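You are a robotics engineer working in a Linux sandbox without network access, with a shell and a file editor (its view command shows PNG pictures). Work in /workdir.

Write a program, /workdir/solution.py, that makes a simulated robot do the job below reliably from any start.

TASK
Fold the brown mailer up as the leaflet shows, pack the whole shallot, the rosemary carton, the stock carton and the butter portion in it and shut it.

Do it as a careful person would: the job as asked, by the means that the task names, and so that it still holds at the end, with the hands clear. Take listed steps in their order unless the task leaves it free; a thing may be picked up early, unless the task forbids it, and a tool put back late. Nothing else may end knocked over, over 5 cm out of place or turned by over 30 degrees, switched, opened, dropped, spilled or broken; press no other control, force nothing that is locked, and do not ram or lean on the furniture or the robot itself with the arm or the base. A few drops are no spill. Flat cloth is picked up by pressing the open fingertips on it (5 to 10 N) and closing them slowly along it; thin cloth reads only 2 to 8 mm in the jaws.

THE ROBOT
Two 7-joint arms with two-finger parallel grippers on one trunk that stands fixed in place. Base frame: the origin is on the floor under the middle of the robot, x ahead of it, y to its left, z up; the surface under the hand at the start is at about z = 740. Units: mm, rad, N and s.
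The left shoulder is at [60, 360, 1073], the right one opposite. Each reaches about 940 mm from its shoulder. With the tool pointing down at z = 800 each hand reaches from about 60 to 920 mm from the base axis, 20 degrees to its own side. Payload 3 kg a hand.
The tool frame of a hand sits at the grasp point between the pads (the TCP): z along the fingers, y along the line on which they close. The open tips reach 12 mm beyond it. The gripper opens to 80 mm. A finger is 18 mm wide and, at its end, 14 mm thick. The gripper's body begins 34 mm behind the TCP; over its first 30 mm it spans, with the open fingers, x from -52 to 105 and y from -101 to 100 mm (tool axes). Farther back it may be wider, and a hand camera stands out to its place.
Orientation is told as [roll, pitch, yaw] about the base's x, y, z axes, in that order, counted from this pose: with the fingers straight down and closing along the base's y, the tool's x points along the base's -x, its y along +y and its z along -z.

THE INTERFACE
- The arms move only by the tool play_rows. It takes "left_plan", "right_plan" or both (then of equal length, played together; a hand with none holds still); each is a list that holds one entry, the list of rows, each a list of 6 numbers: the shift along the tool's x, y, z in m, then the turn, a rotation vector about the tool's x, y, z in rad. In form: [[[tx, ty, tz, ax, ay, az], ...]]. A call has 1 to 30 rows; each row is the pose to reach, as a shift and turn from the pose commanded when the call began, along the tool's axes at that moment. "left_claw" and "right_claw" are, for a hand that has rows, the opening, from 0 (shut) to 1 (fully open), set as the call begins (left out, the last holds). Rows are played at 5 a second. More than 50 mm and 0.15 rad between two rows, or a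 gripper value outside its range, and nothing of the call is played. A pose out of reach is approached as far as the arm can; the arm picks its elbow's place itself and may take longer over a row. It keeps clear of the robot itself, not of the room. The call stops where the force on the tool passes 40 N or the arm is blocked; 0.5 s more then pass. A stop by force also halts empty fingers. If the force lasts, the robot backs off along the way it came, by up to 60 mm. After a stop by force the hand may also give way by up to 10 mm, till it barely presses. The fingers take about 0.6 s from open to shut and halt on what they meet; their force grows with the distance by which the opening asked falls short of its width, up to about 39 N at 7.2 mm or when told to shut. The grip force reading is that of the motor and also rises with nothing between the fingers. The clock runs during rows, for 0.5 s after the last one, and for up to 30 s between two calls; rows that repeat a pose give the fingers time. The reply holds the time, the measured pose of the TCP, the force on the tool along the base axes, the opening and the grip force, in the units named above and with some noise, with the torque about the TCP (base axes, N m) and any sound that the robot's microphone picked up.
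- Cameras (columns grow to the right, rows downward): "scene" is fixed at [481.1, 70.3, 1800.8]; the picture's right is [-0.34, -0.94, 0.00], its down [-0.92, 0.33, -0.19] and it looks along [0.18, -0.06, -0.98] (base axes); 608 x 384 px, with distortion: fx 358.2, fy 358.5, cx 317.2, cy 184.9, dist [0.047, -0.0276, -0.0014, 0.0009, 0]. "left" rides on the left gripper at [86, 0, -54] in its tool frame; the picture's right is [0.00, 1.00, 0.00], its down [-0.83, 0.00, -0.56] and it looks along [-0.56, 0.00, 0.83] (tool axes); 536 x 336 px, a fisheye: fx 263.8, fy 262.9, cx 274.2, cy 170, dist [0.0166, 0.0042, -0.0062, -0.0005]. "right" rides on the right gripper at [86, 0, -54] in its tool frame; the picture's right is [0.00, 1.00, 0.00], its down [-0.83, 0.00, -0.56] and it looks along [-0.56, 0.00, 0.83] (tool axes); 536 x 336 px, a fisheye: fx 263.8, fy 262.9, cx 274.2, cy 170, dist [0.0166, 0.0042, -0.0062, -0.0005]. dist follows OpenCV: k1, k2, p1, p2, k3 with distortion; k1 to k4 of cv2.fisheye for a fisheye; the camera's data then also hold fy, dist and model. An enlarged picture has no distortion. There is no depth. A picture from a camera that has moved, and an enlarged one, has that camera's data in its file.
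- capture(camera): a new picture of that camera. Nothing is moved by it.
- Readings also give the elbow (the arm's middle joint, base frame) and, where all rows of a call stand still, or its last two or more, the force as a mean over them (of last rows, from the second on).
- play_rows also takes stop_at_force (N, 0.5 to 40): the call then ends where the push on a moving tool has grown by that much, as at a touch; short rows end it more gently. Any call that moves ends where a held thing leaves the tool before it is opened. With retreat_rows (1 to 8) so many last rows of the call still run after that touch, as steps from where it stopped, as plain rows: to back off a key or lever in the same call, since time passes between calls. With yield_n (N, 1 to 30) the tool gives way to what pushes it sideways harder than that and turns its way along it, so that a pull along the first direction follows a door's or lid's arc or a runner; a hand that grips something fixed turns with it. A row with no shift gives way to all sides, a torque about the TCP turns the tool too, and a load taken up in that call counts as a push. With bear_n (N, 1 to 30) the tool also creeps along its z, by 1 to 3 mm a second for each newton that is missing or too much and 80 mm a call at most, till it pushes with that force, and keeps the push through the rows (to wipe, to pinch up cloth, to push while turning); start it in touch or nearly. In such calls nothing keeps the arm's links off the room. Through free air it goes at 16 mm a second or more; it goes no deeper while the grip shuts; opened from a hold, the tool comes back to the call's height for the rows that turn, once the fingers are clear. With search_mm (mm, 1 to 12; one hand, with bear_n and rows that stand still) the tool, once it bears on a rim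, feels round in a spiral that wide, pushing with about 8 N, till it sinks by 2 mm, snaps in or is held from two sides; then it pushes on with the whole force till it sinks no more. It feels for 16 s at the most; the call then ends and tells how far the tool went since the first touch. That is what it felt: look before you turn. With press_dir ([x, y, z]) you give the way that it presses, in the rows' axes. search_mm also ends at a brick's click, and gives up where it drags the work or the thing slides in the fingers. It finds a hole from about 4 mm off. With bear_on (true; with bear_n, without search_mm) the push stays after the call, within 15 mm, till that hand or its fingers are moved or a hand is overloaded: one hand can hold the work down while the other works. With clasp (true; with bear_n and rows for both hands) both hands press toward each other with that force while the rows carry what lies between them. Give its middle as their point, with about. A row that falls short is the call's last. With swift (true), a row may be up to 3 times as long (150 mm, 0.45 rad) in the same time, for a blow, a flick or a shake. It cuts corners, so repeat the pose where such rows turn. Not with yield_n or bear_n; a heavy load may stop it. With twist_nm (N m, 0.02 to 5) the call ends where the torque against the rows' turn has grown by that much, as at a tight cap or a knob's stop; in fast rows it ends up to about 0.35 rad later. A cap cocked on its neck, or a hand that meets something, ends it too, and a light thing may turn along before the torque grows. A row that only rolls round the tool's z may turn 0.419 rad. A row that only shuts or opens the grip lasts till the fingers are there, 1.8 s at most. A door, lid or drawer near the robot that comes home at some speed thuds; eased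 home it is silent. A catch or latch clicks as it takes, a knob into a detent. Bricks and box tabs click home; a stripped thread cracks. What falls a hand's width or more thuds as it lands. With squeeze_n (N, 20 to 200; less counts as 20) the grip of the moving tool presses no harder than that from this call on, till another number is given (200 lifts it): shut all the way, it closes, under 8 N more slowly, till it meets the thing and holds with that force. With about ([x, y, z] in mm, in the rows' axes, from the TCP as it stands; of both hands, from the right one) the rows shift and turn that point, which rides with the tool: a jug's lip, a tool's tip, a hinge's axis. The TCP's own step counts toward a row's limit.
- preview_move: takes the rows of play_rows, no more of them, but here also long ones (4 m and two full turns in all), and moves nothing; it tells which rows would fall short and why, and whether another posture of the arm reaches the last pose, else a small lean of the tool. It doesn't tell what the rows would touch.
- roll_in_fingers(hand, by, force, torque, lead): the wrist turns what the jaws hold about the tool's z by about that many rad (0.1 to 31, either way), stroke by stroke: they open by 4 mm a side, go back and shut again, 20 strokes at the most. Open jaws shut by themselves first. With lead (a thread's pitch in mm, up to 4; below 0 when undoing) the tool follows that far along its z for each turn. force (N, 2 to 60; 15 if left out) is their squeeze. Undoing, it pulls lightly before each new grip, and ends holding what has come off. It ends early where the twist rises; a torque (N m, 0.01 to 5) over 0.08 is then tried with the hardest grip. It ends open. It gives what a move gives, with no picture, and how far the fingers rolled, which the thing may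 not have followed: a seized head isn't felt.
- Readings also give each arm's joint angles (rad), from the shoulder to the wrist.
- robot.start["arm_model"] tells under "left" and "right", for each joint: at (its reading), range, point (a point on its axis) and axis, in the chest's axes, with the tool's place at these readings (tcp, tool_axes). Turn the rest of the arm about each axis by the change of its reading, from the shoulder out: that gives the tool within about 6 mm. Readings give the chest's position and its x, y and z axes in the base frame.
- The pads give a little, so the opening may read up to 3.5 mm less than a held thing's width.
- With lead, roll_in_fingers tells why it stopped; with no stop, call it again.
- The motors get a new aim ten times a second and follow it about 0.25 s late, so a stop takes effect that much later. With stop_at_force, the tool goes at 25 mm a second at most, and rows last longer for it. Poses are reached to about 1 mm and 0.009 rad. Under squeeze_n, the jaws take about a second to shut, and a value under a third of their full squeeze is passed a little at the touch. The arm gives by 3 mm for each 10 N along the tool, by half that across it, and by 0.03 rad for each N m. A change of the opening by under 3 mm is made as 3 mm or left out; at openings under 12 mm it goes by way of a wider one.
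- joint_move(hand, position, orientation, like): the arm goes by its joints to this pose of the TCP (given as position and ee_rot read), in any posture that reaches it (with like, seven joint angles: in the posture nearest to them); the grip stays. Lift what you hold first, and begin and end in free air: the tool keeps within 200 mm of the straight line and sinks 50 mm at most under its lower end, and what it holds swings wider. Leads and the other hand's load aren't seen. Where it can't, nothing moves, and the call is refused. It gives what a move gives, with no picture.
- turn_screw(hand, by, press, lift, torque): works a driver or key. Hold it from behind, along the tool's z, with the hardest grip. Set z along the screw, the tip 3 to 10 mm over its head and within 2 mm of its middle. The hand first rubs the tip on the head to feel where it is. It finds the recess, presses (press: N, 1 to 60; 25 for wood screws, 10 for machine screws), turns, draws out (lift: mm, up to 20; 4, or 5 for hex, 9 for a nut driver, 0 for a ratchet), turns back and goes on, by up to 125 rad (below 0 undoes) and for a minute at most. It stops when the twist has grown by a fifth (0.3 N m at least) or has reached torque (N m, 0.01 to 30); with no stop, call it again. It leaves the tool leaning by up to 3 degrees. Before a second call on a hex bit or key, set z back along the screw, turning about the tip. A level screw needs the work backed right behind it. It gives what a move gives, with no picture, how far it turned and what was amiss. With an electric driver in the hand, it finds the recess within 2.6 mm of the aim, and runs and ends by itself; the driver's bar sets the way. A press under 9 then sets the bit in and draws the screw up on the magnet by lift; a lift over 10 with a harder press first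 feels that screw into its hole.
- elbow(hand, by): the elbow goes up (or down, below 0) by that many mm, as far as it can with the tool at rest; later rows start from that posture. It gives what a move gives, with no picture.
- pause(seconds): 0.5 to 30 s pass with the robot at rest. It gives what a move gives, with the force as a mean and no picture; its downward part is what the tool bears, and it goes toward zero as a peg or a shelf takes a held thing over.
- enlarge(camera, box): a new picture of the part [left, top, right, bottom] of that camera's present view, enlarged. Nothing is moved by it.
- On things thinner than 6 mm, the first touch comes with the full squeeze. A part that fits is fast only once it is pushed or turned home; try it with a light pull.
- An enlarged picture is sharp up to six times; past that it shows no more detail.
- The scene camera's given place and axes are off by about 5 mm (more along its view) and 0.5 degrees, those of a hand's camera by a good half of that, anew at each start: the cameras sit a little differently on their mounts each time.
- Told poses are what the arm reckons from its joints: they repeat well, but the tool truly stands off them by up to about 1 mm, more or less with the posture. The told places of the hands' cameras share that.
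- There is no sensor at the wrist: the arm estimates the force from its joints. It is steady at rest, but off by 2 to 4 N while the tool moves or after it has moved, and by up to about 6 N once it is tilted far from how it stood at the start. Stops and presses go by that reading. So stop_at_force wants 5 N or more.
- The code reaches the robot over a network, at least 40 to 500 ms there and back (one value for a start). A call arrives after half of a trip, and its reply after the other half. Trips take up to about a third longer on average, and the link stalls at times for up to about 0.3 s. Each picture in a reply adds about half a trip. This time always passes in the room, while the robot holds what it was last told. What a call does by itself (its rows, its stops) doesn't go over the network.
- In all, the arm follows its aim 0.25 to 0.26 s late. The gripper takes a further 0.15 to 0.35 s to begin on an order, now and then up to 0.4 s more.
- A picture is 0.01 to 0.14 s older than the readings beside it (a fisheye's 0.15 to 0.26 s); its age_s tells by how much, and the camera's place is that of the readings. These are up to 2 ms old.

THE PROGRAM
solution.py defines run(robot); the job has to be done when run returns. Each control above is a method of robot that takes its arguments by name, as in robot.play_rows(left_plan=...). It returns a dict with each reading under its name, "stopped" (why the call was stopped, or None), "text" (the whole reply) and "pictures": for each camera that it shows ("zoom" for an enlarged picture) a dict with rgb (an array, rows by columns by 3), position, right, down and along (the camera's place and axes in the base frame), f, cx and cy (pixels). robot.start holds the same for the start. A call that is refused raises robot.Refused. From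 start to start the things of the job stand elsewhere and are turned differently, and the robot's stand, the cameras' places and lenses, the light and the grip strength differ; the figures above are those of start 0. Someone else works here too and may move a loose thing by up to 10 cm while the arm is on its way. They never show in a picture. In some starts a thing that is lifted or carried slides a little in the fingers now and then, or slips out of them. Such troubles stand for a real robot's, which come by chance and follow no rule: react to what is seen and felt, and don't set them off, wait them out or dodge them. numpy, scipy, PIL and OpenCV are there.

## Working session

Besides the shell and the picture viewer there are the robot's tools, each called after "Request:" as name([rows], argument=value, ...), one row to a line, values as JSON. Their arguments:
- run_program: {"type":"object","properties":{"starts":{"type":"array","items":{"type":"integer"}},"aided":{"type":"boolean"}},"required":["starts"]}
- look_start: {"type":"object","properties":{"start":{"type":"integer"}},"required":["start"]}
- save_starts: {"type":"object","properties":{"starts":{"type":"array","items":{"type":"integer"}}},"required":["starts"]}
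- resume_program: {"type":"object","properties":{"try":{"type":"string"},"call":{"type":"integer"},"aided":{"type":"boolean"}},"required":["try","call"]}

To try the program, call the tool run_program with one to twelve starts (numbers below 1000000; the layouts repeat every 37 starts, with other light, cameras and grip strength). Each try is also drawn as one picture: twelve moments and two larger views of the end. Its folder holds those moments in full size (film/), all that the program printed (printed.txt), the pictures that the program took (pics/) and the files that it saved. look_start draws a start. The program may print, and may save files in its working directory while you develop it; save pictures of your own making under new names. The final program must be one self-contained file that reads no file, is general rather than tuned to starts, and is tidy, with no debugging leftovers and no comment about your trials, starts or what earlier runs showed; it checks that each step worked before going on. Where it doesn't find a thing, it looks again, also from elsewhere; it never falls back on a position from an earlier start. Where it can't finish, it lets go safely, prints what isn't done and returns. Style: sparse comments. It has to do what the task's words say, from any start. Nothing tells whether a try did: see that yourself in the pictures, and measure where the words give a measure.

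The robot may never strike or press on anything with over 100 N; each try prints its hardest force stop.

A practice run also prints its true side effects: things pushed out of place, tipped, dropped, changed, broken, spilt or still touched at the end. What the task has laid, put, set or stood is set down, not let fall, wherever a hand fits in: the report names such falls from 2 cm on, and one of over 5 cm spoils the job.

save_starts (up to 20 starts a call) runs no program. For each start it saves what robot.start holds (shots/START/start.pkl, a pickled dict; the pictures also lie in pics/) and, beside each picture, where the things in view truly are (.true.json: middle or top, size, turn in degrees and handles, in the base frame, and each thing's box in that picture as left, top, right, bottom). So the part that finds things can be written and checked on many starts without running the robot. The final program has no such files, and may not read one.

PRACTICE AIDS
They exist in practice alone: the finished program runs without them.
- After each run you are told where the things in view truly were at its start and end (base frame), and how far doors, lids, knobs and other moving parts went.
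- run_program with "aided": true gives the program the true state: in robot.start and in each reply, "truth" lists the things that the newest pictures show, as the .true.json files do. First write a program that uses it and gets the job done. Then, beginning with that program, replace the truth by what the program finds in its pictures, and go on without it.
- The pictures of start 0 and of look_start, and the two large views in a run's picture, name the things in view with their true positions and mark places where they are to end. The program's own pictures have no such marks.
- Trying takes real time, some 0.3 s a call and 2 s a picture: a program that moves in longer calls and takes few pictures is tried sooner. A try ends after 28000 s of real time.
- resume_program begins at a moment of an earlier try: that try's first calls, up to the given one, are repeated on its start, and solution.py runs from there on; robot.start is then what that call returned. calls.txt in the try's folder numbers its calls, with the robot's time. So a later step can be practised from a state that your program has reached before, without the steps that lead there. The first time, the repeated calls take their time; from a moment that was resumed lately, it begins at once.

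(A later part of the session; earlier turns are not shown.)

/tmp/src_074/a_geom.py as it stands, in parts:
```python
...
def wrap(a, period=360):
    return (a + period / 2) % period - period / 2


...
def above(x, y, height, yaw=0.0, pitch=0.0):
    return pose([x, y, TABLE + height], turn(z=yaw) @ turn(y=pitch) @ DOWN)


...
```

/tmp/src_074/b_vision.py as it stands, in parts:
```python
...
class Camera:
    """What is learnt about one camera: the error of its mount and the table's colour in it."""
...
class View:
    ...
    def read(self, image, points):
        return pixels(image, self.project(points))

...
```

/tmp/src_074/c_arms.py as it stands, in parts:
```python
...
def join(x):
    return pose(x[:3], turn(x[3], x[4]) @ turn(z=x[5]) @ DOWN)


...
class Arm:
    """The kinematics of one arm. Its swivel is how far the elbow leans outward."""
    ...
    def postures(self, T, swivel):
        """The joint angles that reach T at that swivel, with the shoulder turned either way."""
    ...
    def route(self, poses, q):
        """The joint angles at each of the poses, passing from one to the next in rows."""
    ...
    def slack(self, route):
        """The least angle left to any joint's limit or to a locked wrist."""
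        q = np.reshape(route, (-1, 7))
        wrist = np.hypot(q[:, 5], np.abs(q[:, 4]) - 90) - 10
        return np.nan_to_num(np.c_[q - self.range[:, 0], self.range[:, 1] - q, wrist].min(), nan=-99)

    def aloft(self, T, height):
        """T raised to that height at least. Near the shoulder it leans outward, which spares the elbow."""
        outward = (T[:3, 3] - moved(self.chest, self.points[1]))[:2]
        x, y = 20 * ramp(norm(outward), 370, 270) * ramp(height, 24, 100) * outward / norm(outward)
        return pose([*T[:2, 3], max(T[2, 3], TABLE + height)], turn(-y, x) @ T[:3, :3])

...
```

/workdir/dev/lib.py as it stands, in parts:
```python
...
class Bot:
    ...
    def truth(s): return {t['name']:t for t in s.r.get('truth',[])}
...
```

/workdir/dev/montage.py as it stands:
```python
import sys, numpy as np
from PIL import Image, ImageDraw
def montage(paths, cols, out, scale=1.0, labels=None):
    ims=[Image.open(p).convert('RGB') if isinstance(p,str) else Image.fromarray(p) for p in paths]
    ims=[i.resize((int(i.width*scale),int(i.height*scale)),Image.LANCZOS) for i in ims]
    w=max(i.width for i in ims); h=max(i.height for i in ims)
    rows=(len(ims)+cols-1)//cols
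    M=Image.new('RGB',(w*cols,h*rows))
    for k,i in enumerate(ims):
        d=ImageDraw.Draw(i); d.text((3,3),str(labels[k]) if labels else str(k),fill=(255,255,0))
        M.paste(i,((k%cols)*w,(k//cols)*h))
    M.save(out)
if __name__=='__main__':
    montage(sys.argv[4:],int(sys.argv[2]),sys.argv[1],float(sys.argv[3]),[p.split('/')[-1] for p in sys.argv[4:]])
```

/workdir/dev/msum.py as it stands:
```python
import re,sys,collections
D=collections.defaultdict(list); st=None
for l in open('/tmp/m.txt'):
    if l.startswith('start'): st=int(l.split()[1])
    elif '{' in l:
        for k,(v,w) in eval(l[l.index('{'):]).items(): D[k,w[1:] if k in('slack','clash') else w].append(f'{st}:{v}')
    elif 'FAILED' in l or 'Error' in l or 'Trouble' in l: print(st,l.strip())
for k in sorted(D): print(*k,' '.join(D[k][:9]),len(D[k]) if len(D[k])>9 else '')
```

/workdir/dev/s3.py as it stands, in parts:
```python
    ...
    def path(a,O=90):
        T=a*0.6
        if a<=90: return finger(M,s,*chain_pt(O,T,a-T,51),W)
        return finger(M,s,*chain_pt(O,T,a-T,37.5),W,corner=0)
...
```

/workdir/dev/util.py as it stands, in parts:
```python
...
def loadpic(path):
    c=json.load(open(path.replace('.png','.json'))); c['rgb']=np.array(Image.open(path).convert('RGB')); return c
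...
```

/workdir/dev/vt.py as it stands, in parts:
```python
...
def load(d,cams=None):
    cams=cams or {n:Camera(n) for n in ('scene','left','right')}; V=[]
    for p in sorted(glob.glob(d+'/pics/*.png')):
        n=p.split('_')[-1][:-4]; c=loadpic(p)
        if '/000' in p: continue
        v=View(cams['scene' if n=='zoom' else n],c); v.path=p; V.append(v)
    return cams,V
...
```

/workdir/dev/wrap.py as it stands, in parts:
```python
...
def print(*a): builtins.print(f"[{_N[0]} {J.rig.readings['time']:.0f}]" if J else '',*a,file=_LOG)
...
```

```bash
cd /workdir && sed -n 420,720p src/f_job.py; cat dev/wrap.py dev/build.py dev/util.py
```

```text
            swing((138, 15, 7), (110, 15, 6), (85, 20, 3), (60, 30, 0), (30, 45, 0), (0, 70, 0))
        swing((0, 70, 0), (0, 100, 0), (0, 127, 0))
        self.rig.pause(12)
        swing((0, 127, 0), (0, 100, 0), (0, 75, 0))
        self.unpinch(hand, lambda angle: front_grip(s, angle), 75)
        self.check('back', 64, 50)

    # The side walls

    def worker(self, first):
        return self.lead.other if first else self.lead

    def centre(self):
        """Turns and slides the mailer to the middle, with its front toward the robot."""
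        goal, hand = self.planner.centre(), self.lead
        if self.near(goal, 22, 7):
            return
        s = -hand.side
        self.let_go()
        self.stand_aside(hand.other)
        hand.rise(320)
        places = [blend(self.M, goal, t) for t in np.linspace(0, 1, 13)]
        self.pinch(hand, lambda angle: front_grip(s, angle), dragging(s, places, 75), 320)
        rest = self.angle('front')
        self.drag(hand, s, places)
        self.unpinch(hand, lambda angle: front_grip(s, angle), rest)
        self.rest(hand.other)
        self.observe()
        if not self.near(goal, 22, 7):
            raise Failed('the mailer has not followed the hand')

    def hold(self, hand):
        """Has this hand hold the front wall upright and press the mailer onto the table."""
        self.swivels = SWIVELS
        self.centre()
        if not hand.holds:
            self.let_go()
            self.rest(hand.other)
            self.pinch(hand, lambda angle: front_hold(-hand.side, angle), [], swivels=[60])
            self.box['front'] = 90
            self.work({hand: front_hold(-hand.side, 90)}, speed=5, spin=4)
            self.work({hand: up(front_hold(-hand.side, 90), -7)}, speed=2, hold=1)
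            self.confirm()

    def let_go(self):
        for hand in self.hands:
            if hand.holds:
                self.work({hand: front_hold(-hand.side, 90)}, speed=4)
                self.unpinch(hand, lambda angle: front_hold(-hand.side, angle), 90 if self.locked else 76)
                self.rest(hand)

    def fold_ear(self, kind, hand):
        s = -hand.side
        ear = kind, s
        self.hold(hand.other)
        wall = self.angle(PANELS[ear][0])

        def outward(angle, gap, u, z):
            return pose([s * u, 0, z]) @ behind_ear(ear, wall, angle, gap)
        path = [behind_ear(ear, wall, angle) for angle in np.linspace(0, 140 if kind == 'front ear' else 135, 19)]
        hand.travel(self.M @ [outward(0, 10, 110, 110), *path[::3]], 0)
        self.work({hand: outward(0, 10, 35, 8)})
        self.work({hand: outward(0, 10, 0, 0)}, speed=20)
        self.work({hand: path}, speed=8)
        self.rig.pause(10)
        self.work({hand: [behind_ear(ear, wall, angle) for angle in range(125, 59, -10)] + [outward(60, 0, 60, 50)]},
                  speed=15)
        self.rest(hand)
        self.check(ear, 82, 62)

    def fold_side(self, hand):
        s, holder = -hand.side, hand.other
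        outer, top, inner = [(part, s) for part in ('outer', 'top', 'inner')]
        if s in self.locked:
            return
        if self.angle(outer):
            self.observe(outer, top, inner)
        self.centre()
        if self.angle(outer) < 35 and self.angle(inner) < 25:
            self.raise_side(hand, s)
        if self.locked:
            self.hold(holder)
        else:
            self.press_ears(holder)
        if hand.aim[2, 3] > TABLE + 150:
            hand.travel(self.M @ [straddle(s, 230, 150, 18), roll(s, 63), roll(s, 135)], STRADDLE)
        if self.angle(inner) < 25:
            self.work({hand: side_arc(s, 52, 70, 90, 105, 116)}, speed=10, hold=1)
            path = [roll(s, angle) for angle in range(63, 136, 3)]
        else:
            path = [fold(outer, angle) @ roll(s, 130) for angle in np.linspace(max(self.angle(outer), 50) - 90, 0, 12)]
            self.work({hand: back(path[0], 60)})
        self.box.update({top: 50, inner: 50})
        self.work({hand: path}, speed=2, hold=1)
        self.lock_side(hand, s)
        if not holder.holds:
            self.work({holder: [on_wall(-s, 94, 10), on_wall(-s, 230, 60)]}, speed=25)
            self.rest(holder)
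        self.rest(hand)
        self.observe()

    def raise_side(self, hand, s):
        """Creases a side by swinging it up, and lets it spring back."""
        outer, top, inner = [(part, s) for part in ('outer', 'top', 'inner')]
        self.hold(hand.other)
        hand.travel(self.M @ [straddle(s, 262, 130, 8), straddle(s, 236, 14, 8), *side_arc(s, 25, 116), roll(s, 135)],
                    STRADDLE)
        u, _, z = moved(np.linalg.multi_dot([fold(part, self.angle(part)) for part in (outer, top, inner)]), [s * 239, 0, 0])
        if z < 24:
            self.lift_side(hand, s)
        else:
            self.work({hand: [straddle(s, s * u + 20, z + 40, 8), straddle(s, s * u + 10, z - 11, 8),
                              straddle(s, s * u - 4, z - 9, 12)]}, speed=12)
        # The front wall leans out a little, or its ear would pin the side down.
        slant = front_hold(-s, 86.5 if self.locked else 80)
        self.work({hand.other: [slant, up(slant, -7)]}, speed=3, hold=1)
        self.box.update({outer: 47, top: 30})
        self.work({hand: side_arc(s, 25, 35, 50, 70, 90, 105, 116)}, speed=6, hold=6)
        self.work({hand.other: up(front_hold(-s, 90), -7)}, speed=3)
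        self.work({hand: side_arc(s, 105, 90, 70, 52)}, speed=15, hold=1)
        self.observe(outer, top)
        if self.angle(outer) < 35:
            raise Failed('the side has slipped off the finger')

    def lift_side(self, hand, s):
        """Lifts the box to get a finger to the side's edge."""
        def held(angle, z):
            return up(front_hold(-s, angle), z)
        if self.locked:
            lift = [held(90, 2), held(90, 23), held(89, 15), held(88, 7), held(86.5, 0)]
        else:
            lift = [held(75, 3), held(72, 42), held(74, 28), held(77, 14), held(80, 0)]
        self.work({hand.other: [held(90, 0)] + lift[:2]}, speed=10, hold=1)
        self.work({hand: [straddle(s, 262, 90, 8), straddle(s, 250, 14, 8)]}, opening=STRADDLE)
        self.work({hand: straddle(s, 236, 14, 8)}, speed=3, hold=1)
        self.work({hand: [straddle(s, *key) for key in ((234, 17, 10), (230, 22, 13), (223, 29, 18))],
                   hand.other: lift[2:]}, speed=4, spin=3, hold=1)

    def press_ears(self, hand):
        """Holds the front and the back wall upright at once, by a finger on each one's ear."""
        s = -hand.side
        self.let_go()
        hand.travel(self.M @ [on_wall(s, 220, 60), on_wall(s, 94, -10)], 80, (0, 20))
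        self.confirm()
        self.work({hand: [on_wall(s, 150, 14), on_wall(s, 94, 7)]})
        for z, opening in np.linspace((0, 80), (-9.5, 44), 7):
            self.work({hand: on_wall(s, 94, z)}, speed=2, opening=opening, hold=1)

    def lock_side(self, hand, s):
        """Squeezes the double wall together and presses it down until its tabs click."""
        def move(*points, **options):
            self.work({hand: [tip(s * u, -5, z, 270, s * lean) for u, z, lean in points]}, **{'speed': 2, **options})
        clicks = self.rig.clicks
        try:
            for u, z, opening in ((102, 33, 36), (103, 30, 26), (104, 27, 18)):
                move((u, z, 0), opening=opening, hold=2)
            for _ in range(4):
                # The tabs catch on the floor: rocking the wall frees them.
                move((101, 28, -7), spin=2.3, opening=22, hold=1)
                hand.grip(0)
                if hand.width() > 13:
                    move((102, 28, 2), (104, 29, 11), spin=1.15, hold=3)
                move((105, 27, 0), spin=2.3, hold=1)
                if hand.width() > 13:
                    continue
                hand.grip(14, 2)
                move((105, 25, 0))
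                hand.grip(6.5, 5)
                unloaded = hand.read('wrist_force')[2]
                for z in np.arange(21, 9, -1.5):
                    if self.rig.clicks < clicks + 2 and hand.read('wrist_force')[2] - unloaded < 24:
                        move((105, z, 0), hold=3)
                self.rig.pause(2 if self.rig.clicks > clicks + 1 else 8)
                move((105, 23, 0), speed=4)
                if self.rig.clicks > clicks:
                    break
            else:
                raise Failed('the tabs have not clicked')
        finally:
            if self.rig.clicks > clicks:
                self.locked.append(s)
                self.box.update({('outer', s): 90, ('top', s): 81, ('inner', s): 99, ('front ear', s): 90,
                                 ('back ear', s): 90, 'front': 90, 'back': 89})
        hand.grip(28, 3)
        move((105, 120, 0), speed=45)

    # The lid

    def lid(self):
        return lid_frame(self.angle('lid') + self.angle('back') - 89.5)

    def beside(self, hand, opening):
        hand.travel(self.M @ lid_frame(0) @ from_side(-hand.side, 260, 270, -10), opening, [15])

    def crease_flap(self):
        self.centre()
        hand = self.lead.other
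        s = -hand.side
        self.rest(hand.other)
        self.beside(hand, 32)
        self.confirm('flap')
        lid, start = self.lid(), self.angle('flap')
        self.work({hand: lid @ back(flap_grip(s, start), 90)})
        self.work({hand: lid @ flap_grip(s, start)}, speed=20, hold=1)
        hand.grip(0, 5)
        if not 1.5 < hand.width() < 6:
            raise Failed('missed the tuck flap')
        self.work({hand: [lid @ flap_grip(s, angle, 2.5) for angle in np.linspace(start, 100, 17)]})
        self.rig.pause(3)
        self.work({hand: [lid @ flap_grip(s, angle, 1) for angle in np.linspace(95, 55, 7)]})
        self.work({hand: lid @ flap_grip(s, 55)}, opening=24, hold=3)
        self.work({hand: lid @ back(flap_grip(s, 55), 110)})
        self.beside(hand, 32)
        self.check('flap', 55, 40)

    def crease_wings(self):
        wings = [('wing', s) for s in (-1, 1)]
        self.centre()
        for hand in self.hands:
            self.beside(hand, 32)
        self.confirm(*wings)
        lid = self.lid()
        start = {s: self.angle(('wing', s)) for s in (-1, 1)}
        if min(start.values()) < 40:
            self.open_wings(lid, {s: min(angle, 50) for s, angle in start.items()})
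        # Caged between the lid and a finger, the wings are bent far enough to stay square.
        self.both(lambda s: lid @ wing_cage(s, 150, 32, 11), opening=32, hold=2)
        self.both(lambda s: lid @ wing_cage(s, 56, 32, 11), speed=6, hold=1)
        self.both(lambda s: lid @ wing_cage(s, 56, 20, 1), opening=20, hold=4)
        self.rig.pause(6)
        for opening in (36, 56, 76):
            self.both(lambda s: lid @ wing_cage(s, 56, opening, 1), speed=5, opening=opening)
        self.both(lambda s: lid @ [wing_cage(s, 70, 76, 5), wing_cage(s, 230, 76, 5)], hold=1)
        self.box.update({wing: 94 for wing in wings})
        self.observe(*wings)
        if min(map(self.angle, wings)) < 82:
            raise Failed('a wing stands out')

    def open_wings(self, lid, start):
        """Bends the wings by their tips, then pushes them square with the palms."""
        self.both(lambda s: lid @ back(wing_grip(s, start[s]), 70), opening=32)
        self.both(lambda s: lid @ wing_grip(s, start[s]), speed=20, hold=1)
        self.both(lambda s: lid @ wing_grip(s, start[s]), opening=0, hold=4)
        if not all(1.5 < hand.width() < 6 for hand in self.hands):
            raise Failed('missed a wing')
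        loose = {s: max(25, angle) for s, angle in start.items()}
        self.both(lambda s: [lid @ wing_grip(s, angle) for angle in np.linspace(start[s], 50, 15)])
        self.rig.pause(2)
        self.both(lambda s: [lid @ wing_grip(s, angle) for angle in np.linspace(50, loose[s], 6)])
        self.both(lambda s: lid @ wing_grip(s, loose[s]), opening=80, hold=3)
        self.both(lambda s: lid @ wing_palm(s, loose[s], 12), speed=15, hold=1)
        self.both(lambda s: [lid @ wing_palm(s, angle, gap) for angle, gap in np.linspace((loose[s], 0), (90, -1), 12)],
                  speed=7, hold=1)
        self.both(lambda s: lid @ wing_palm(s, 90, 90), speed=20)

    def shut(self):
        self.centre()
        hand, helper = self.lead.other, self.lead
        s = -hand.side
        helper.travel(self.M @ [on_wall(-s, 220, 60), on_wall(-s, 104.5, 0)], 80, (0, 20))
        hand.rise(300)
        hand.travel(self.M @ [tip(s * 60, 30, 300, 90 - 90 * s), lid_frame(0) @ lid_cage(s, 55), on_lid(s, 80, 13)],
                    CAGE, (40, 60))
        self.confirm('lid')
        self.work({helper: [on_wall(-s, 150, 20), on_wall(-s, 104.5, 4)]})
        self.work({helper: on_wall(-s, 104.5, -5)}, speed=3, hold=1)
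        start, flap = self.angle('lid') + self.angle('back') - 89.5, self.angle('flap')
        if start < 68:
            cage = lid_frame(start) @ lid_cage(s, flap)
            self.work({hand: [up(back(cage, 20), 40), back(cage, 20), back(cage, 6)]}, speed=20, hold=1)
            self.work({hand: [lid_frame(start) @ lid_cage(s, angle) for angle in np.linspace(flap, 110, 9)]}, speed=3)
            self.work({hand: [lid_frame(angle) @ lid_cage(s, 111) for angle in np.linspace(start, 72.5, 30)]}, speed=6)
            self.work({hand: [on_lid(s, 73.9, 23), on_lid(s, 77.9, 13)]}, speed=2, spin=2.3, hold=1)
        else:
            self.work({hand: up(on_lid(s, start, 0), 15)})
        self.work({hand: on_lid(s, 84.5, 0)}, speed=3, hold=1)
        self.work({hand: on_lid(s, 91.7, 0)}, speed=2, hold=4)
        self.work({hand: up(on_lid(s, 90, 0), 130)}, speed=15)
        self.work({helper: [on_wall(-s, 104.5, 20), on_wall(-s, 230, 60)]}, speed=25)
        self.rest(hand)
        self.box['flap'] = 90
        self.check('lid', 89, 85)


def run(robot):
    job = Job(robot)
    todo = list(job.steps())
    while todo:
        if not job.try_to(job.attempt, todo[0][1]):
            print('Not done:', '; '.join(name for name, _ in todo))
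            return
        todo.pop(0)
    job.withdraw()
    print('The mailer is folded, packed and shut.')


# ---- development wrapper
import builtins, json, pickle, zlib, base64, time as _time, traceback, sys
_LOG=open('log.txt','w',buffering=1); _TR=open('trace.jsonl','w',buffering=1)
J=None; _N=[0]; _T0=_time.time()
def print(*a): builtins.print(f"[{_N[0]} {J.rig.readings['time']:.0f}]" if J else '',*a,file=_LOG)
SHORT={'front wall':'front','back wall':'back','lid':'lid','tuck flap':'flap'}
for _s,_n in ((-1,'left'),(1,'right')):
    SHORT.update({f'{_n} front ear':('front ear',_s),f'{_n} back ear':('back ear',_s),f'{_n} outer wall':('outer',_s),f'{_n} wall top':('top',_s),f'{_n} inner wall':('inner',_s),f'{_n} lid wing':('wing',_s)})
TN={'butter':'butter portion','rosemary':'rosemary carton','stock':'stock carton','shallot':'whole shallot'}
def _short(k): return k if isinstance(k,str) else 'LR'[k[1]>0]+''.join(w[0] for w in k[0].split())
def _truth(): return {t['name']:t for t in J.rig.readings.get('truth',[])}
def _tframe():
    t=_truth()
    if 'brown mailer' not in t: return None
    m=t['brown mailer']; c=np.array(m['centre'],float); a=m['yaw']
    loc={'left outer wall':(-108.2,0),'right outer wall':(108.2,0),'front wall':(0,-69),'back wall':(0,69)}
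    for k,l in (('left inner wall',(-178,0)),('right inner wall',(178,0)),('lid',(0,132.2)),('tuck flap',(0,266.6))):
        if 'brown mailer '+k in t and abs(t['brown mailer '+k]['pivot'][2]-741.6)<1.5: loc[k]=l
    A=[(0,0)];B=[c[:2]]
    for k,l in loc.items():
        if 'brown mailer '+k in t: A.append(l); B.append(t['brown mailer '+k]['pivot'][:2])
    A=np.array(A,float);B=np.array(B,float)
    if len(A)>2:
        a0=A-A.mean(0); b0=B-B.mean(0); a=np.degrees(np.arctan2((a0[:,0]*b0[:,1]-a0[:,1]*b0[:,0]).sum(),(a0*b0).sum()))
        c[:2]=B.mean(0)-turn(z=a)[:2,:2]@A.mean(0)
    return on_table(c[0],c[1],a)
def _tang(): t=_truth(); return {v:t['brown mailer '+k]['now'] for k,v in SHORT.items() if 'brown mailer '+k in t}
def _state():
    b=J.box
    if not b: return ''
    M=_tframe(); A=_tang(); s='(%.0f %.0f %.0f)'%(b['x'],b['y'],b['yaw'])
    if M is not None: d=inv(M)@J.M; s+=' err(%.1f %.1f %.1f)'%(d[0,3],d[1,3],yaw_of(d))
    return s+' '+' '.join(f"{_short(k)}={b.get(k,0):.0f}"+(f"/{A[k]:.0f}" if k in A else '') for k in PANELS if b.get(k) or abs(A.get(k,0))>2)
def _where():
    f=sys._getframe(); L=[]
    while f:
        if isinstance(f.f_locals.get('self'),Job) and f.f_code.co_name not in ('work','both','attempt','<lambda>','<listcomp>','view'): L.append(f'{f.f_code.co_name}:{f.f_lineno}')
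        f=f.f_back
    return '<'.join(L[:3])
def _notes(r): return ' / '.join(l for l in r['text'].split('\n') if not l.startswith(('left_','right_','time','chest')) and 'joints allow' not in l)
_call=Rig.call
def call(self,control,**k):
    r=_call(self,control,**k); _N[0]+=1
    if J:
        R=self.readings; t=_truth(); M=_tframe()
        _TR.write(json.dumps(dict({k:v for k,v in R.items() if k.startswith(('left_','right_','time'))},n=_N[0],c=control,at=_where(),note=_notes(r),
            box={str(k):v for k,v in (J.box or {}).items()},err={n:c.error.tolist() for n,c in J.cameras.items()},
            tm=None if M is None else [M[0,3],M[1,3],yaw_of(M),t['brown mailer']['centre'][2]],ta={_short(k):v for k,v in _tang().items()},
            ti={n:t[k]['centre']+[t[k]['yaw'],t[k].get('tilt')] for n,k in TN.items() if k in t}),default=float)+'\n')
        if control not in('capture','enlarge') and (r['stopped'] or 'heard' in r['text'] or 'out of reach' in r['text']) and 'as much as was asked' not in r['text']: print('  !',_where(),_notes(r)[:150])
    return r
Rig.call=call
_fit=fit; _last=[None]
def fit(*a,**k): r=_fit(*a,**k); _last[0]=r; return r
_observe=Job.observe
def observe(self,*a,**k):
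    try: r=_observe(self,*a,**k)
    finally: L=_last[0]; print('  obs',_where().replace('observe:','').split('<',1)[-1],'sh%.2f n%d sp%.1f'%(L[2],L[3],max(L[1]['x'],L[1]['y'],3*L[1]['yaw'])),_state())
    return r
Job.observe=observe
_find=find_item
def find_item(name,views,*a,**k):
    r=_find(name,views,*a,**k); t=_truth().get(TN[name])
    e='' if not(r and t) else 'err(%.1f %.1f %.0f)'%(r['x']-t['centre'][0],r['y']-t['centre'][1],wrap(r['yaw']-t['yaw'],180))
    if J.planner or not r or (t and np.hypot(r['x']-t['centre'][0],r['y']-t['centre'][1])>3): print('  item',name,r and '(%.0f %.0f %.0f) w%d sc%.2f'%(r['x'],r['y'],r['yaw'],r['size'][1],r['score']),e)
    return r
_inhand=Job.in_hand
def in_hand(self,hand,*a):
    r=_inhand(self,hand,*a); t=_truth().get(TN[hand.holds]); T=hand.at()
    print('  inhand',hand.holds,np.round(r,1),t and np.round((T[:2,3]-t['centre'][:2])@T[:2,0],1)); return r
Job.in_hand=in_hand
def _save(k):
    d={a:v for a,v in J.__dict__.items() if a not in('rig','hands','scene','planner','lead','room','cameras')}
    d=dict(job=d,lead=J.lead.name,room=J.room.__dict__,cams={n:c.__dict__ for n,c in J.cameras.items()},hands={h.name:(h.aim,h.holds,h.adrift) for h in J.hands},k=k,n=_N[0],
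           start={a:v for a,v in J.rig.robot.start.items() if a in('arm_model','chest position','chest axes')},time=J.rig.readings['time'])
    open(f'ck{k}.txt','w').write(base64.b64encode(zlib.compress(pickle.dumps(d))).decode())
def run(robot):
    global J
    ck=CK and pickle.loads(zlib.decompress(base64.b64decode(CK)))
    if ck:
        for a,v in ck['start'].items(): robot.start.setdefault(a,v)
    J=job=Job(robot); k0=0
    try:
        if ck:
            job.__dict__.update(ck['job']); job.locked=ck['job'].get('locked',[s for s in(-1,1) if job.angle(('outer',s))>80]); job.lead=getattr(job.rig,ck['lead']); job.room=Room.__new__(Room); job.room.__dict__.update(ck['room']); job.planner=Planner(job.hands,job.room)
            for n,c in ck['cams'].items(): job.cameras[n].__dict__.update(c)
            for h in job.hands: h.aim,h.holds,h.adrift=ck['hands'][h.name]
            k0=ck['k']; _N[0]=ck['n']; job.scene=job.view('scene')
        hook(job)
        for k,(name,step) in enumerate(job.steps()):
            if k<k0: continue
            if k>UPTO: return
            t=_time.process_time(); print(f'== {k} {name}')
            if not job.try_to(job.attempt,step): print('NOT DONE',name); return
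            _save(k+1); print(f'   ok cpu{_time.process_time()-t:.0f} real{_time.time()-_T0:.0f}',_state())
        job.withdraw(); print('DONE',_state())
    except Exception: print(traceback.format_exc())
def hook(job): pass
"""build.py final | build.py UPTO [rundir step] [hookfile]"""
import sys,glob,pickle,zlib,base64,re,py_compile
s=''.join(open(f).read() for f in sorted(glob.glob('/workdir/src/[a-f]_*.py')))
a=sys.argv[1:]
if a[0]!='final':
    hook=a.pop() if a[-1].endswith('.py') else None
    ck=''
    if len(a)>1:
        d=glob.glob('/workdir/runs/'+a[1]+'*')[0]; ck=open(f'{d}/ck{a[2]}.txt').read(); c=pickle.loads(zlib.decompress(base64.b64decode(ck))); print(d,'n',c['n'],'time',c['time'])
        for l in open(d+'/calls.txt'):
            if re.match(r'\s*(%d|%d|%d)\b'%(c['n']-1,c['n'],c['n']+1),l): print(l.strip()[:100])
    s+=open('/workdir/dev/wrap.py').read()+f'UPTO={a[0]}\nCK={ck!r}\n'+(open(hook).read() if hook else '')
open('/workdir/solution.py','w').write(s); py_compile.compile('/workdir/solution.py',doraise=True)
import numpy as np, cv2, json, pickle, glob
from PIL import Image
def project(c, P):
    P=np.asarray(P,float); d=P-np.asarray(c['position'])
    x=d@np.asarray(c['right']); y=d@np.asarray(c['down']); z=d@np.asarray(c['along'])
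    m=c.get('model'); f=c['f']; fy=c.get('fy',f)
    if m=='fisheye':
        r=np.hypot(x,y); th=np.arctan2(r,z); k=c['dist']; t2=th*th
        s=th*(1+t2*(k[0]+t2*(k[1]+t2*(k[2]+t2*k[3]))))/np.maximum(r,1e-9)
        u,v=x*s,y*s
    else:
        z=np.maximum(z,1e-6); u,v=x/z,y/z
        if m=='radial':
            k1,k2,p1,p2,k3=c['dist']; r2=np.minimum(u*u+v*v,2.0); s=1+r2*(k1+r2*(k2+r2*k3))
            u,v=u*s+2*p1*u*v+p2*(r2+2*u*u), v*s+p1*(r2+2*v*v)+2*p2*u*v
    return np.stack([f*u+c['cx'],fy*v+c['cy']],-1)
def loadpic(path):
    c=json.load(open(path.replace('.png','.json'))); c['rgb']=np.array(Image.open(path).convert('RGB')); return c
def truth(i):
    d={}
    for c in ['scene','left','right']:
        for t in json.load(open(f'/workdir/shots/{i}/pics/000_{c}.true.json'))['things']: d[t['name']]=t
    return d
def topview(c,x0,x1,y0,y1,res,z=743):
    X,Y=np.meshgrid(np.arange(x1,x0,-res),np.arange(y1,y0,-res),indexing='ij')
    uv=project(c,np.stack([X,Y,np.full_like(X,z,dtype=float)],-1)).astype(np.float32)
    return cv2.remap(c['rgb'],uv[...,0],uv[...,1],cv2.INTER_CUBIC)
```

View /workdir/runs/078_start14/pics/501_right.png

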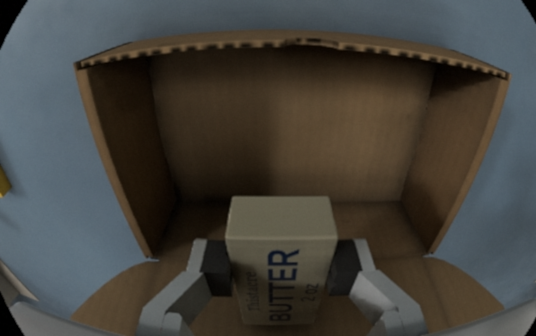

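```bash
cd /workdir && cat dev/vt.py | head -40; cat dev/mock.py; cat dev/mall.sh; ls runs/078_start14/pics | tail -30
```

```text
import sys,time; sys.path.insert(0,'/workdir/dev')
from util import loadpic, truth, glob, json
from montage import montage
for f in sorted(glob.glob('/workdir/src/[a-f]_*.py')): exec(compile(open(f).read(),f,'exec'))
np.set_printoptions(precision=2,suppress=True,linewidth=200)
def tframe(t):
    m=t['brown mailer']; c=np.array(m['centre'],float); a=m['yaw']
    loc={'left outer wall':(-108.2,0),'right outer wall':(108.2,0),'front wall':(0,-69),'back wall':(0,69)}
    for k,l in (('left inner wall',(-178,0)),('right inner wall',(178,0)),('lid',(0,132.2)),('tuck flap',(0,266.6))):
        if 'brown mailer '+k in t and abs(t['brown mailer '+k]['pivot'][2]-741.6)<1.5: loc[k]=l
    A=[(0,0)];B=[c[:2]]
    for k,l in loc.items():
        if 'brown mailer '+k in t: A.append(l); B.append(t['brown mailer '+k]['pivot'][:2])
    A=np.array(A,float);B=np.array(B,float)
    if len(A)>2:
        a0=A-A.mean(0); b0=B-B.mean(0); a=np.degrees(np.arctan2((a0[:,0]*b0[:,1]-a0[:,1]*b0[:,0]).sum(),(a0*b0).sum()))
        c[:2]=B.mean(0)-turn(z=a)[:2,:2]@A.mean(0)
    return on_table(c[0],c[1],a)
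def err(st,M): d=inv(M)@frame_of(st); return np.array([d[0,3],d[1,3],yaw_of(d)])
def load(d,cams=None):
    cams=cams or {n:Camera(n) for n in ('scene','left','right')}; V=[]
    for p in sorted(glob.glob(d+'/pics/*.png')):
        n=p.split('_')[-1][:-4]; c=loadpic(p)
        if '/000' in p: continue
        v=View(cams['scene' if n=='zoom' else n],c); v.path=p; V.append(v)
    return cams,V
def draw(v,shape,st,kind='card',reach=3,sc=2):
    im=cv2.resize(v.picture['rgb'],None,fx=sc,fy=sc,interpolation=cv2.INTER_CUBIC); im=np.clip(im*min(2.0,230/np.percentile(im,98)),0,255).astype(np.uint8)
    uv=v.project(shape.rim(st))
    for sp in shape.spans: cv2.polylines(im,[np.round(np.clip((uv[1,sp]+.5)*sc-.5,-5000,5000)*8).astype(np.int32)],True,(255,255,0),1,cv2.LINE_AA,3)
    for p in find_edges(shape,st,v,kind,reach)[3]: cv2.circle(im,tuple(np.round(((p+.5)*sc-.5)*8).astype(int).tolist()),12,(255,0,0),-1,cv2.LINE_AA,3)
    return im
exec(open('/workdir/dev/vt.py').read())
import pickle,os,builtins
N={'butter':'butter portion','rosemary':'rosemary carton','stock':'stock carton','shallot':'whole shallot'}
BOXES=np.array([[[-24,-104,-115],[24,104,-34]],[[-52,-16,-85],[-28,16,-44]],[[76,-16,-85],[113,16,-48]],[[24,-8,-100],[80,8,-68]],[[-45,-45,-260],[45,45,-105]],[[-30,-92,-165],[30,92,-115]],[[-10,-60,-34],[10,60,12]]],float)
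PTS=np.concatenate([block(B[0,0],B[1,0],B[0,1],B[1,1],B[0,2],B[1,2],22) for B in BOXES])
def hand_gap(A,B):
    if norm(A[:3,3]-B[:3,3])>480: return 300
    return min(norm(np.maximum(0,np.maximum(X[0]-P,P-X[1])),axis=1).min() for T in (inv(A)@B,inv(B)@A) for P in [moved(T,PTS)] for X in BOXES)
def box_gap(T,box,w,parts=BODY):
    P=moved(T,parts); best=(1e9,None)
    for (n,(_,_,o)),F in zip(PANELS.items(),MAILER.frames(box)):
        Q=moved(inv(F),P); d=np.hypot(np.minimum(depth_in(o,Q),0),Q[:,2]-1.6).min()-1.6
        best=min(best,(d,str(n)))
    return best
class Fake:
    class Refused(Exception): pass
    def __init__(s,i):
        s.start=pickle.load(open(f'/workdir/shots/{i}/start.pkl','rb')); s.r={k:v for k,v in s.start.items() if k.startswith(('left_','right_'))}
        s.arm={h:Arm(s.start,h) for h in SIDE}; s.q={h:np.degrees(s.r[h+'_joint angles']) for h in SIDE}
        s.T={h:pose(s.r[h+'_position'],Rotation.from_euler('xyz',s.r[h+'_ee_rot']).as_matrix()@DOWN) for h in SIDE}; s.t=0; s.n=0; s.job=None; s.reset(); s.verbose=False; s.heard=''
    def reset(s): s.worst={}
    def note(s,k,v,tag=''):
        if v<s.worst.get(k,(1e9,))[0]:
            f=sys._getframe(); L=[]
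            while f:
                if 'f_job' in f.f_code.co_filename and f.f_code.co_name not in('work','both','attempt','try_to','run','<lambda>'): L.append(f'{f.f_code.co_name}:{f.f_lineno}')
                f=f.f_back
            s.worst[k]=(round(v),str(tag)+'@'+'<'.join(L[:2]))
    def audit(s,hs):
        for h in hs:
            a=s.arm[h]; m=np.minimum(s.q[h]-a.range[:,0],a.range[:,1]-s.q[h]); s.note('slack',a.slack(s.q[h]),h[0]+'q%d'%(np.argmin(m)+1))
            j=s.job
            if j.room:
                P=moved(s.T[h],np.r_[BODY,fingers(s.r[h+'_grip_width'])]); s.note('clash',-j.room.clashes(j.planner.relief,P),h[0])
                if s.T[h][2,3]<TABLE+330 and s.verbose: s.note('box',*box_gap(s.T[h],j.box,0))
                if s.T[h][2,3]<TABLE+330 and s.verbose and s.free: s.note('tipbox',*box_gap(s.T[h],j.box,0,fingers(s.r[h+'_grip_width'])))
                low=P[P[:,2]<TABLE+40]
                if len(low) and s.verbose: s.note('lowy',335-np.abs(low[:,1]).max(),h[0])
        if all(np.isfinite(s.q[h]).all() for h in SIDE): s.note('arm',arm_gap(*[s.arm[h].bones(s.q[h]) for h in SIDE]))
        s.note('hand',hand_gap(s.T['left'],s.T['right']))
    def reply(s):
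        for h in SIDE:
            s.r[h+'_position']=s.T[h][:3,3].tolist(); s.r[h+'_ee_rot']=Rotation.from_matrix(s.T[h][:3,:3]@DOWN).as_euler('xyz').tolist(); s.r[h+'_joint angles']=np.radians(s.q[h]).tolist()
        s.n+=1; s.t+=0.8; return dict(s.r,text='heard: click, click',stopped=None)
    def play_rows(s,**k):
        hs=[h for h in SIDE if h+'_plan' in k]; T0=dict(s.T); R={h:np.array(k[h+'_plan'][0]) for h in hs}; n=len(R[hs[0]]); assert 1<=n<=30 and all(len(R[h])==n for h in hs)
        json.dumps(k); s.free='travel' in [f.f_code.co_name for f in frames()]
        for h in hs:
            if h+'_claw' in k:
                c=k[h+'_claw']; assert 0<=c<=1; s.r[h+'_grip_width']=max(c*80,s.thing)
        for i in range(n):
            for h in hs:
                T=T0[h]@pose(R[h][i,:3]*1000,turn(*np.degrees(R[h][i,3:]))); d,a=apart(T,s.T[h]); assert d<=50 and a<=8.59,(d,a)
                s.T[h]=T; q=s.arm[h].solve(T,s.q[h])
                if not np.isfinite(q).all(): s.note('slack',-99,h[0])
                else: s.q[h]=q
            if i%2==0 or i==n-1: s.audit(hs)
        s.t+=n*0.2; return s.reply()
    thing=3
    def joint_move(s,hand,position,orientation,like):
        q0=s.q[hand]; q1=np.degrees(like); s.free=True
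        for t in np.linspace(0,1,9)[1:]: s.q[hand]=q0+(q1-q0)*t; s.T[hand]=s.arm[hand].forward(s.q[hand])[0]; s.audit([hand])
        s.T[hand]=pose(position,Rotation.from_euler('xyz',orientation).as_matrix()@DOWN); s.t+=2.5+np.abs(q1-q0).max()/60; s.swings+=1; return s.reply()
    swings=0
    def pause(s,seconds): s.t+=seconds; return s.reply()
def frames():
    f=sys._getframe()
    while f: yield f; f=f.f_back
Hand.feel=lambda s,T,d,depth: 0
def room_of(i):
    p=f'/tmp/room{i}.pkl'
    T=truth(i); box=placed_at({},tframe(T)); items={n:dict(x=T[k]['centre'][0],y=T[k]['centre'][1],yaw=T[k]['yaw'],size=GOODS[n]) for n,k in N.items() if k in T}
    d=sorted(glob.glob(f'/workdir/runs/07[23]_start{i}'))
    if d: V=load(d[-1])[1]; V=V[:3]+V[4:8]
    else: V=[View(Camera(n),loadpic(f'/workdir/shots/{i}/pics/000_{n}.png')) for n in ('scene','left','right')]
    return box,items,Room(V,box,items.values())
class Mock(Job):
    def view(s,n): s.rig.robot.t+=0.4; s.pics+=1
    pics=0
    def survey(s):
        s.sweep(430,360,320,0,25); s.sweep(540,260,270,-90,10); s.sweep(640,230,260,-165,0)
        s.box,s.items,s.room=room_of(s.i); s.planner=Planner(s.hands,s.room)
    def observe(s,*u): s.view(0); s.view(0); return 0
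    def pick(s,name,offset=0,*a):
        global find_item
        find_item=lambda n,*a: s.items[n]; s.rig.robot.thing=s.items[name]['size'][1]; s.off=offset
        try: return Job.pick(s,name,offset,*a)
        finally: s.rig.robot.thing=3
    def in_hand(s,h): return s.off
    def park(s,n,needed): a=s.items[n]; Job.park(s,n,needed); b=s.items[n]; print('   park',n,[round(a[k]) for k in ('x','y','yaw')],[round(b[k]) for k in ('x','y','yaw')])
    def shove(s,p,d): print('   shove',d,list(p.values())); Job.shove(s,p,d)
    def lift_edge(s,h,u,f): print('   front',h.name,u,f); Job.lift_edge(s,h,u,f)
    def drag(s,h,sd,pl): print('   drag',h.name,sd,round(yaw_of(pl[0])),np.round(pl[-1][:2,3])); Job.drag(s,h,sd,pl)
def mock(i,upto=99,verbose=False):
    F=Fake(i); F.verbose=verbose; j=Mock(F); j.i=i; F.job=j; print('start',i)
    for k,(name,step) in enumerate(j.steps()):
        if k>upto: break
        F.reset(); t0=time.time()
        try: step()
        except Failed as e: print('   FAILED',name,e); break
        lim=dict(slack=10,clash=0,arm=0,hand=40,box=8,tipbox=25,lowy=0)
        bad={k:v for k,v in F.worst.items() if v[0]<lim[k]}
        if bad or verbose: print('  ',name,f't={F.t:.0f} n={F.n} sw={F.swings} pics={j.pics}',bad)
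    return j
if __name__=='__main__':
    for i in eval(sys.argv[1]): mock(i,int(sys.argv[2]),len(sys.argv)>3)
cd /workdir; python3 dev/mock.py ${1:-[0,1,2,3,4,5,6,7,8,9]} 99 > /tmp/m1.txt 2>&1 & python3 /workdir/dev/mock.py ${2:-[10,11,12,13,14,15,20,31,32,33]} 99 > /tmp/m2.txt 2>&1; wait; cat /tmp/m1.txt /tmp/m2.txt > /tmp/m.txt; python3 dev/msum.py | awk '{print}' | grep -v -E "^hand @(fold_side|raise_front)"; grep -E "^start|shove" /tmp/m.txt | tr '\n' ' '
516_left.json
516_left.png
517_right.json
517_right.png
522_right.json
522_right.png
524_right.json
524_right.png
530_right.json
530_right.png
546_left.json
546_left.png
547_right.json
547_right.png
551_right.json
551_right.png
553_right.json
553_right.png
559_right.json
559_right.png
575_left.json
575_left.png
576_right.json
576_right.png
580_right.json
580_right.png
582_right.json
582_right.png
588_right.json
588_right.png
```

```bash
cd /workdir && cat > dev/ih.py <<'E'
import sys,glob,pickle,zlib,base64,json
sys.path.insert(0,'/workdir/dev')
from util import loadpic
exec(''.join(open(f).read() for f in sorted(glob.glob('/workdir/src/[a-f]_*.py'))))
def ck(d,k): return pickle.loads(zlib.decompress(base64.b64decode(open(f'{d}/ck{k}.txt').read())))
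def cams(c):
    C={n:Camera(n) for n in c['cams']}
    for n in C: C[n].__dict__.update(c['cams'][n])
    return C
if __name__=='__main__':
    d='/workdir/runs/078_start14'; C=cams(ck(d,9))
    v=View(C['right'],loadpic(d+'/pics/501_right.png'))
    for n,(r,c) in dict(end=(215,280),top=(250,300),top2=(310,320),floor=(150,280),floor2=(215,200),wall=(120,120),lid=(300,130),table=(150,30),pad=(260,215),finger=(300,170)).items():
        print(n,np.round(v.colour[:,r,c],2),v.rgb[r,c].round())
E
python3 dev/ih.py
```

```text
end [ 0.49  0.05 -0.13] [99. 95. 78.]
top [ 0.44  0.04 -0.29] [83. 80. 68.]
top2 [ 0.95  0.09 -1.38] [36. 28. 18.]
floor [ 0.81  0.03 -0.55] [78. 62. 44.]
floor2 [ 1.25  0.08 -2.08] [21. 14.  8.]
wall [ 1.22  0.13 -1.45] [38. 27. 14.]
lid [ 0.77  0.04 -0.49] [80. 66. 47.]
table [-0.   -0.    0.07] [ 97. 113. 124.]
pad [ 0.33 -0.02 -1.34] [28. 27. 26.]
finger [ 0.21 -0.01  0.02] [103. 106. 106.]
```

```bash
cd /workdir && cat dev/ed.py; cat > /tmp/near.py <<'E'
exec(open('/workdir/dev/vt.py').read())
import pickle
N={'butter':'butter portion','rosemary':'rosemary carton','stock':'stock carton','shallot':'whole shallot'}
import os
for i in (23,36,10,4,1,7,12,31,19,32):
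    if not os.path.exists(f'/workdir/shots/{i}/start.pkl'): continue
    st=pickle.load(open(f'/workdir/shots/{i}/start.pkl','rb')); T=truth(i)
    for n,k in N.items():
        if k not in T: continue
        x,y=T[k]['centre'][:2]; h='left' if y>0 else 'right'; arm=Arm(st,h)
        r=np.hypot(x-60,abs(y)-360)
        if r>300: continue
        print(i,n,round(x),round(y),round(T[k]['yaw']),'r',round(r),'chest',np.round(st['chest position']))
        for yaw in T[k]['yaw'],T[k]['yaw']+180:
            G=above(x,y,24,yaw)
            out=[]
            for sw in (0,20,40,60):
                ps=[arm.aloft(G,135),arm.aloft(G,60),G]
                rs=[arm.route(ps,q) for q in arm.postures(ps[0],sw)]
                out.append((sw,[[round(arm.slack(q)) for q in r] for r in rs]))
            print('    ',round(wrap(yaw)),out)
E
python3 /tmp/near.py
```

```text
def sub(f,a,b,n=1):
    f={'a':'a_geom','b':'b_vision','c':'c_arms','d':'d_poses','e':'e_plan','f':'f_job'}[f]; f=f'/workdir/src/{f}.py'
    s=open(f).read(); assert s.count(a)>=1,(f,a); assert n==0 or s.count(a)==n,(f,a,s.count(a)); open(f,'w').write(s.replace(a,b))
def between(f,a,b,new):
    f={'a':'a_geom','b':'b_vision','c':'c_arms','d':'d_poses','e':'e_plan','f':'f_job'}[f]; f=f'/workdir/src/{f}.py'
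    s=open(f).read(); assert s.count(a)==1,(f,a,s.count(a)); i=s.index(a); j=s.index(b,i+1) if b else len(s); open(f,'w').write(s[:i]+new+s[j:])
23 butter 338 -264 -122 r 294 chest [   0.    0. 1073.]
     -122 [(0, []), (20, [[10, -24, -67], [10, -24, -67]]), (40, [[13, 10, 13], [13, 10, 13]]), (60, [[15, 12, 12], [15, 12, 12]])]
     58 [(0, [[9, 5, 3]]), (20, [[10, 5, -2], [10, 5, 5]]), (40, [[13, 10, 13], [13, 10, 13]]), (60, [[15, 12, 12], [15, 12, 12]])]
23 shallot 255 222 -165 r 239 chest [   0.    0. 1073.]
     -165 [(0, [[3, -3, -5]]), (20, [[4, -3, -5], [4, -3, -5]]), (40, [[6, 2, 6], [6, 2, 6]]), (60, [[8, 4, 4], [8, 4, 4]])]
     15 [(0, [[3, -3, -5]]), (20, [[4, -3, -5], [4, -3, -5]]), (40, [[6, 2, -3], [6, 2, -3]]), (60, [[8, 4, 4], [8, 4, 4]])]
36 shallot 269 220 67 r 252 chest [   0.   -0. 1073.]
     67 [(0, [[5, -1, -3]]), (20, []), (40, []), (60, [])]
     -113 [(0, [[5, -1, -3]]), (20, [[6, -1, -49], [6, -1, 1]]), (40, [[8, 4, 8], [8, 4, 8]]), (60, [[10, 6, 5], [10, 6, 5]])]
10 stock 314 -338 -80 r 255 chest [   0.    0. 1073.]
     -80 [(0, [[6, -1, -3]]), (20, [[7, 0, -38], [7, 0, 1]]), (40, []), (60, [])]
     100 [(0, [[6, -1, -3]]), (20, [[7, 0, -38], [7, 0, 2]]), (40, [[9, 5, 8], [9, 5, 8]]), (60, [[11, 7, 6], [11, 7, 6]])]
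4 shallot 297 252 99 r 260 chest [  -0.   -0. 1073.]
     99 [(0, []), (20, []), (40, [[7, 6, 9], [7, 6, 9]]), (60, [[12, 8, 7], [12, 8, 7]])]
     -81 [(0, [[7, 0, -2]]), (20, [[8, 0, -18], [8, 0, -9]]), (40, [[10, 6, 9], [10, 6, 9]]), (60, [[12, 8, 7], [12, 8, 7]])]
1 shallot 331 360 -51 r 271 chest [  -0.   -0. 1073.]
     -51 [(0, [[8, 2, -1]]), (20, [[9, 2, -5], [9, 2, -5]]), (40, [[12, 8, 10], [12, 8, 10]]), (60, [[14, 10, 8], [14, 10, 8]])]
     129 [(0, []), (20, []), (40, [[12, 8, 10], [12, 7, 10]]), (60, [[14, 10, 8], [14, 10, 8]])]
7 stock 329 -306 145 r 274 chest [   0.   -0. 1073.]
     145 [(0, [[8, 2, 0]]), (20, [[10, 3, -4], [10, 3, -4]]), (40, [[12, 8, 10], [12, 8, 10]]), (60, [[14, 10, 9], [14, 10, 9]])]
     -35 [(0, [[8, 2, 0]]), (20, [[10, 3, -4], [10, 3, -4]]), (40, [[12, 8, 7], [12, 8, 7]]), (60, [[14, 10, 9], [14, 10, 9]])]
12 shallot 336 290 -1 r 285 chest [  -0.   -0. 1073.]
     -1 [(0, [[9, 4, 2]]), (20, [[10, 4, -2], [10, 4, 1]]), (40, [[12, 9, 12], [12, 9, 12]]), (60, [[14, 11, 11], [14, 11, 11]])]
     179 [(0, [[9, 4, 2]]), (20, [[10, 4, -19], [10, 4, -19]]), (40, [[12, 9, 12], [12, 9, 12]]), (60, [[14, 11, 11], [14, 11, 11]])]
31 shallot 332 275 87 r 285 chest [  -0.   -0. 1073.]
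     87 [(0, [[9, 4, 2]]), (20, []), (40, []), (60, [])]
     -93 [(0, [[9, 4, 2]]), (20, [[10, 4, -2], [10, 4, 1]]), (40, [[12, 9, 12], [12, 9, 12]]), (60, [[14, 11, 11], [14, 11, 11]])]
19 shallot 345 404 -151 r 288 chest [   0.   -0. 1073.]
     -151 [(0, [[9, 4, 2]]), (20, [[10, 5, -10], [10, 5, -10]]), (40, [[12, 10, 12], [12, 10, 12]]), (60, [[14, 12, 11], [14, 12, 11]])]
     29 [(0, [[9, 4, 2]]), (20, [[10, 5, -2], [10, 5, 3]]), (40, [[12, 10, 12], [12, 10, 12]]), (60, [[14, 12, 11], [14, 11, 11]])]
32 butter 351 -405 57 r 294 chest [  -0.   -0. 1073.]
     57 [(0, [[9, 5, 3]]), (20, [[10, 5, -2], [10, 5, 5]]), (40, [[13, 10, 13], [13, 10, 13]]), (60, [[15, 12, 12], [15, 12, 12]])]
     -123 [(0, [[5, 5, 3]]), (20, []), (40, []), (60, [[9, 12, 12], [9, 12, 12]])]
```

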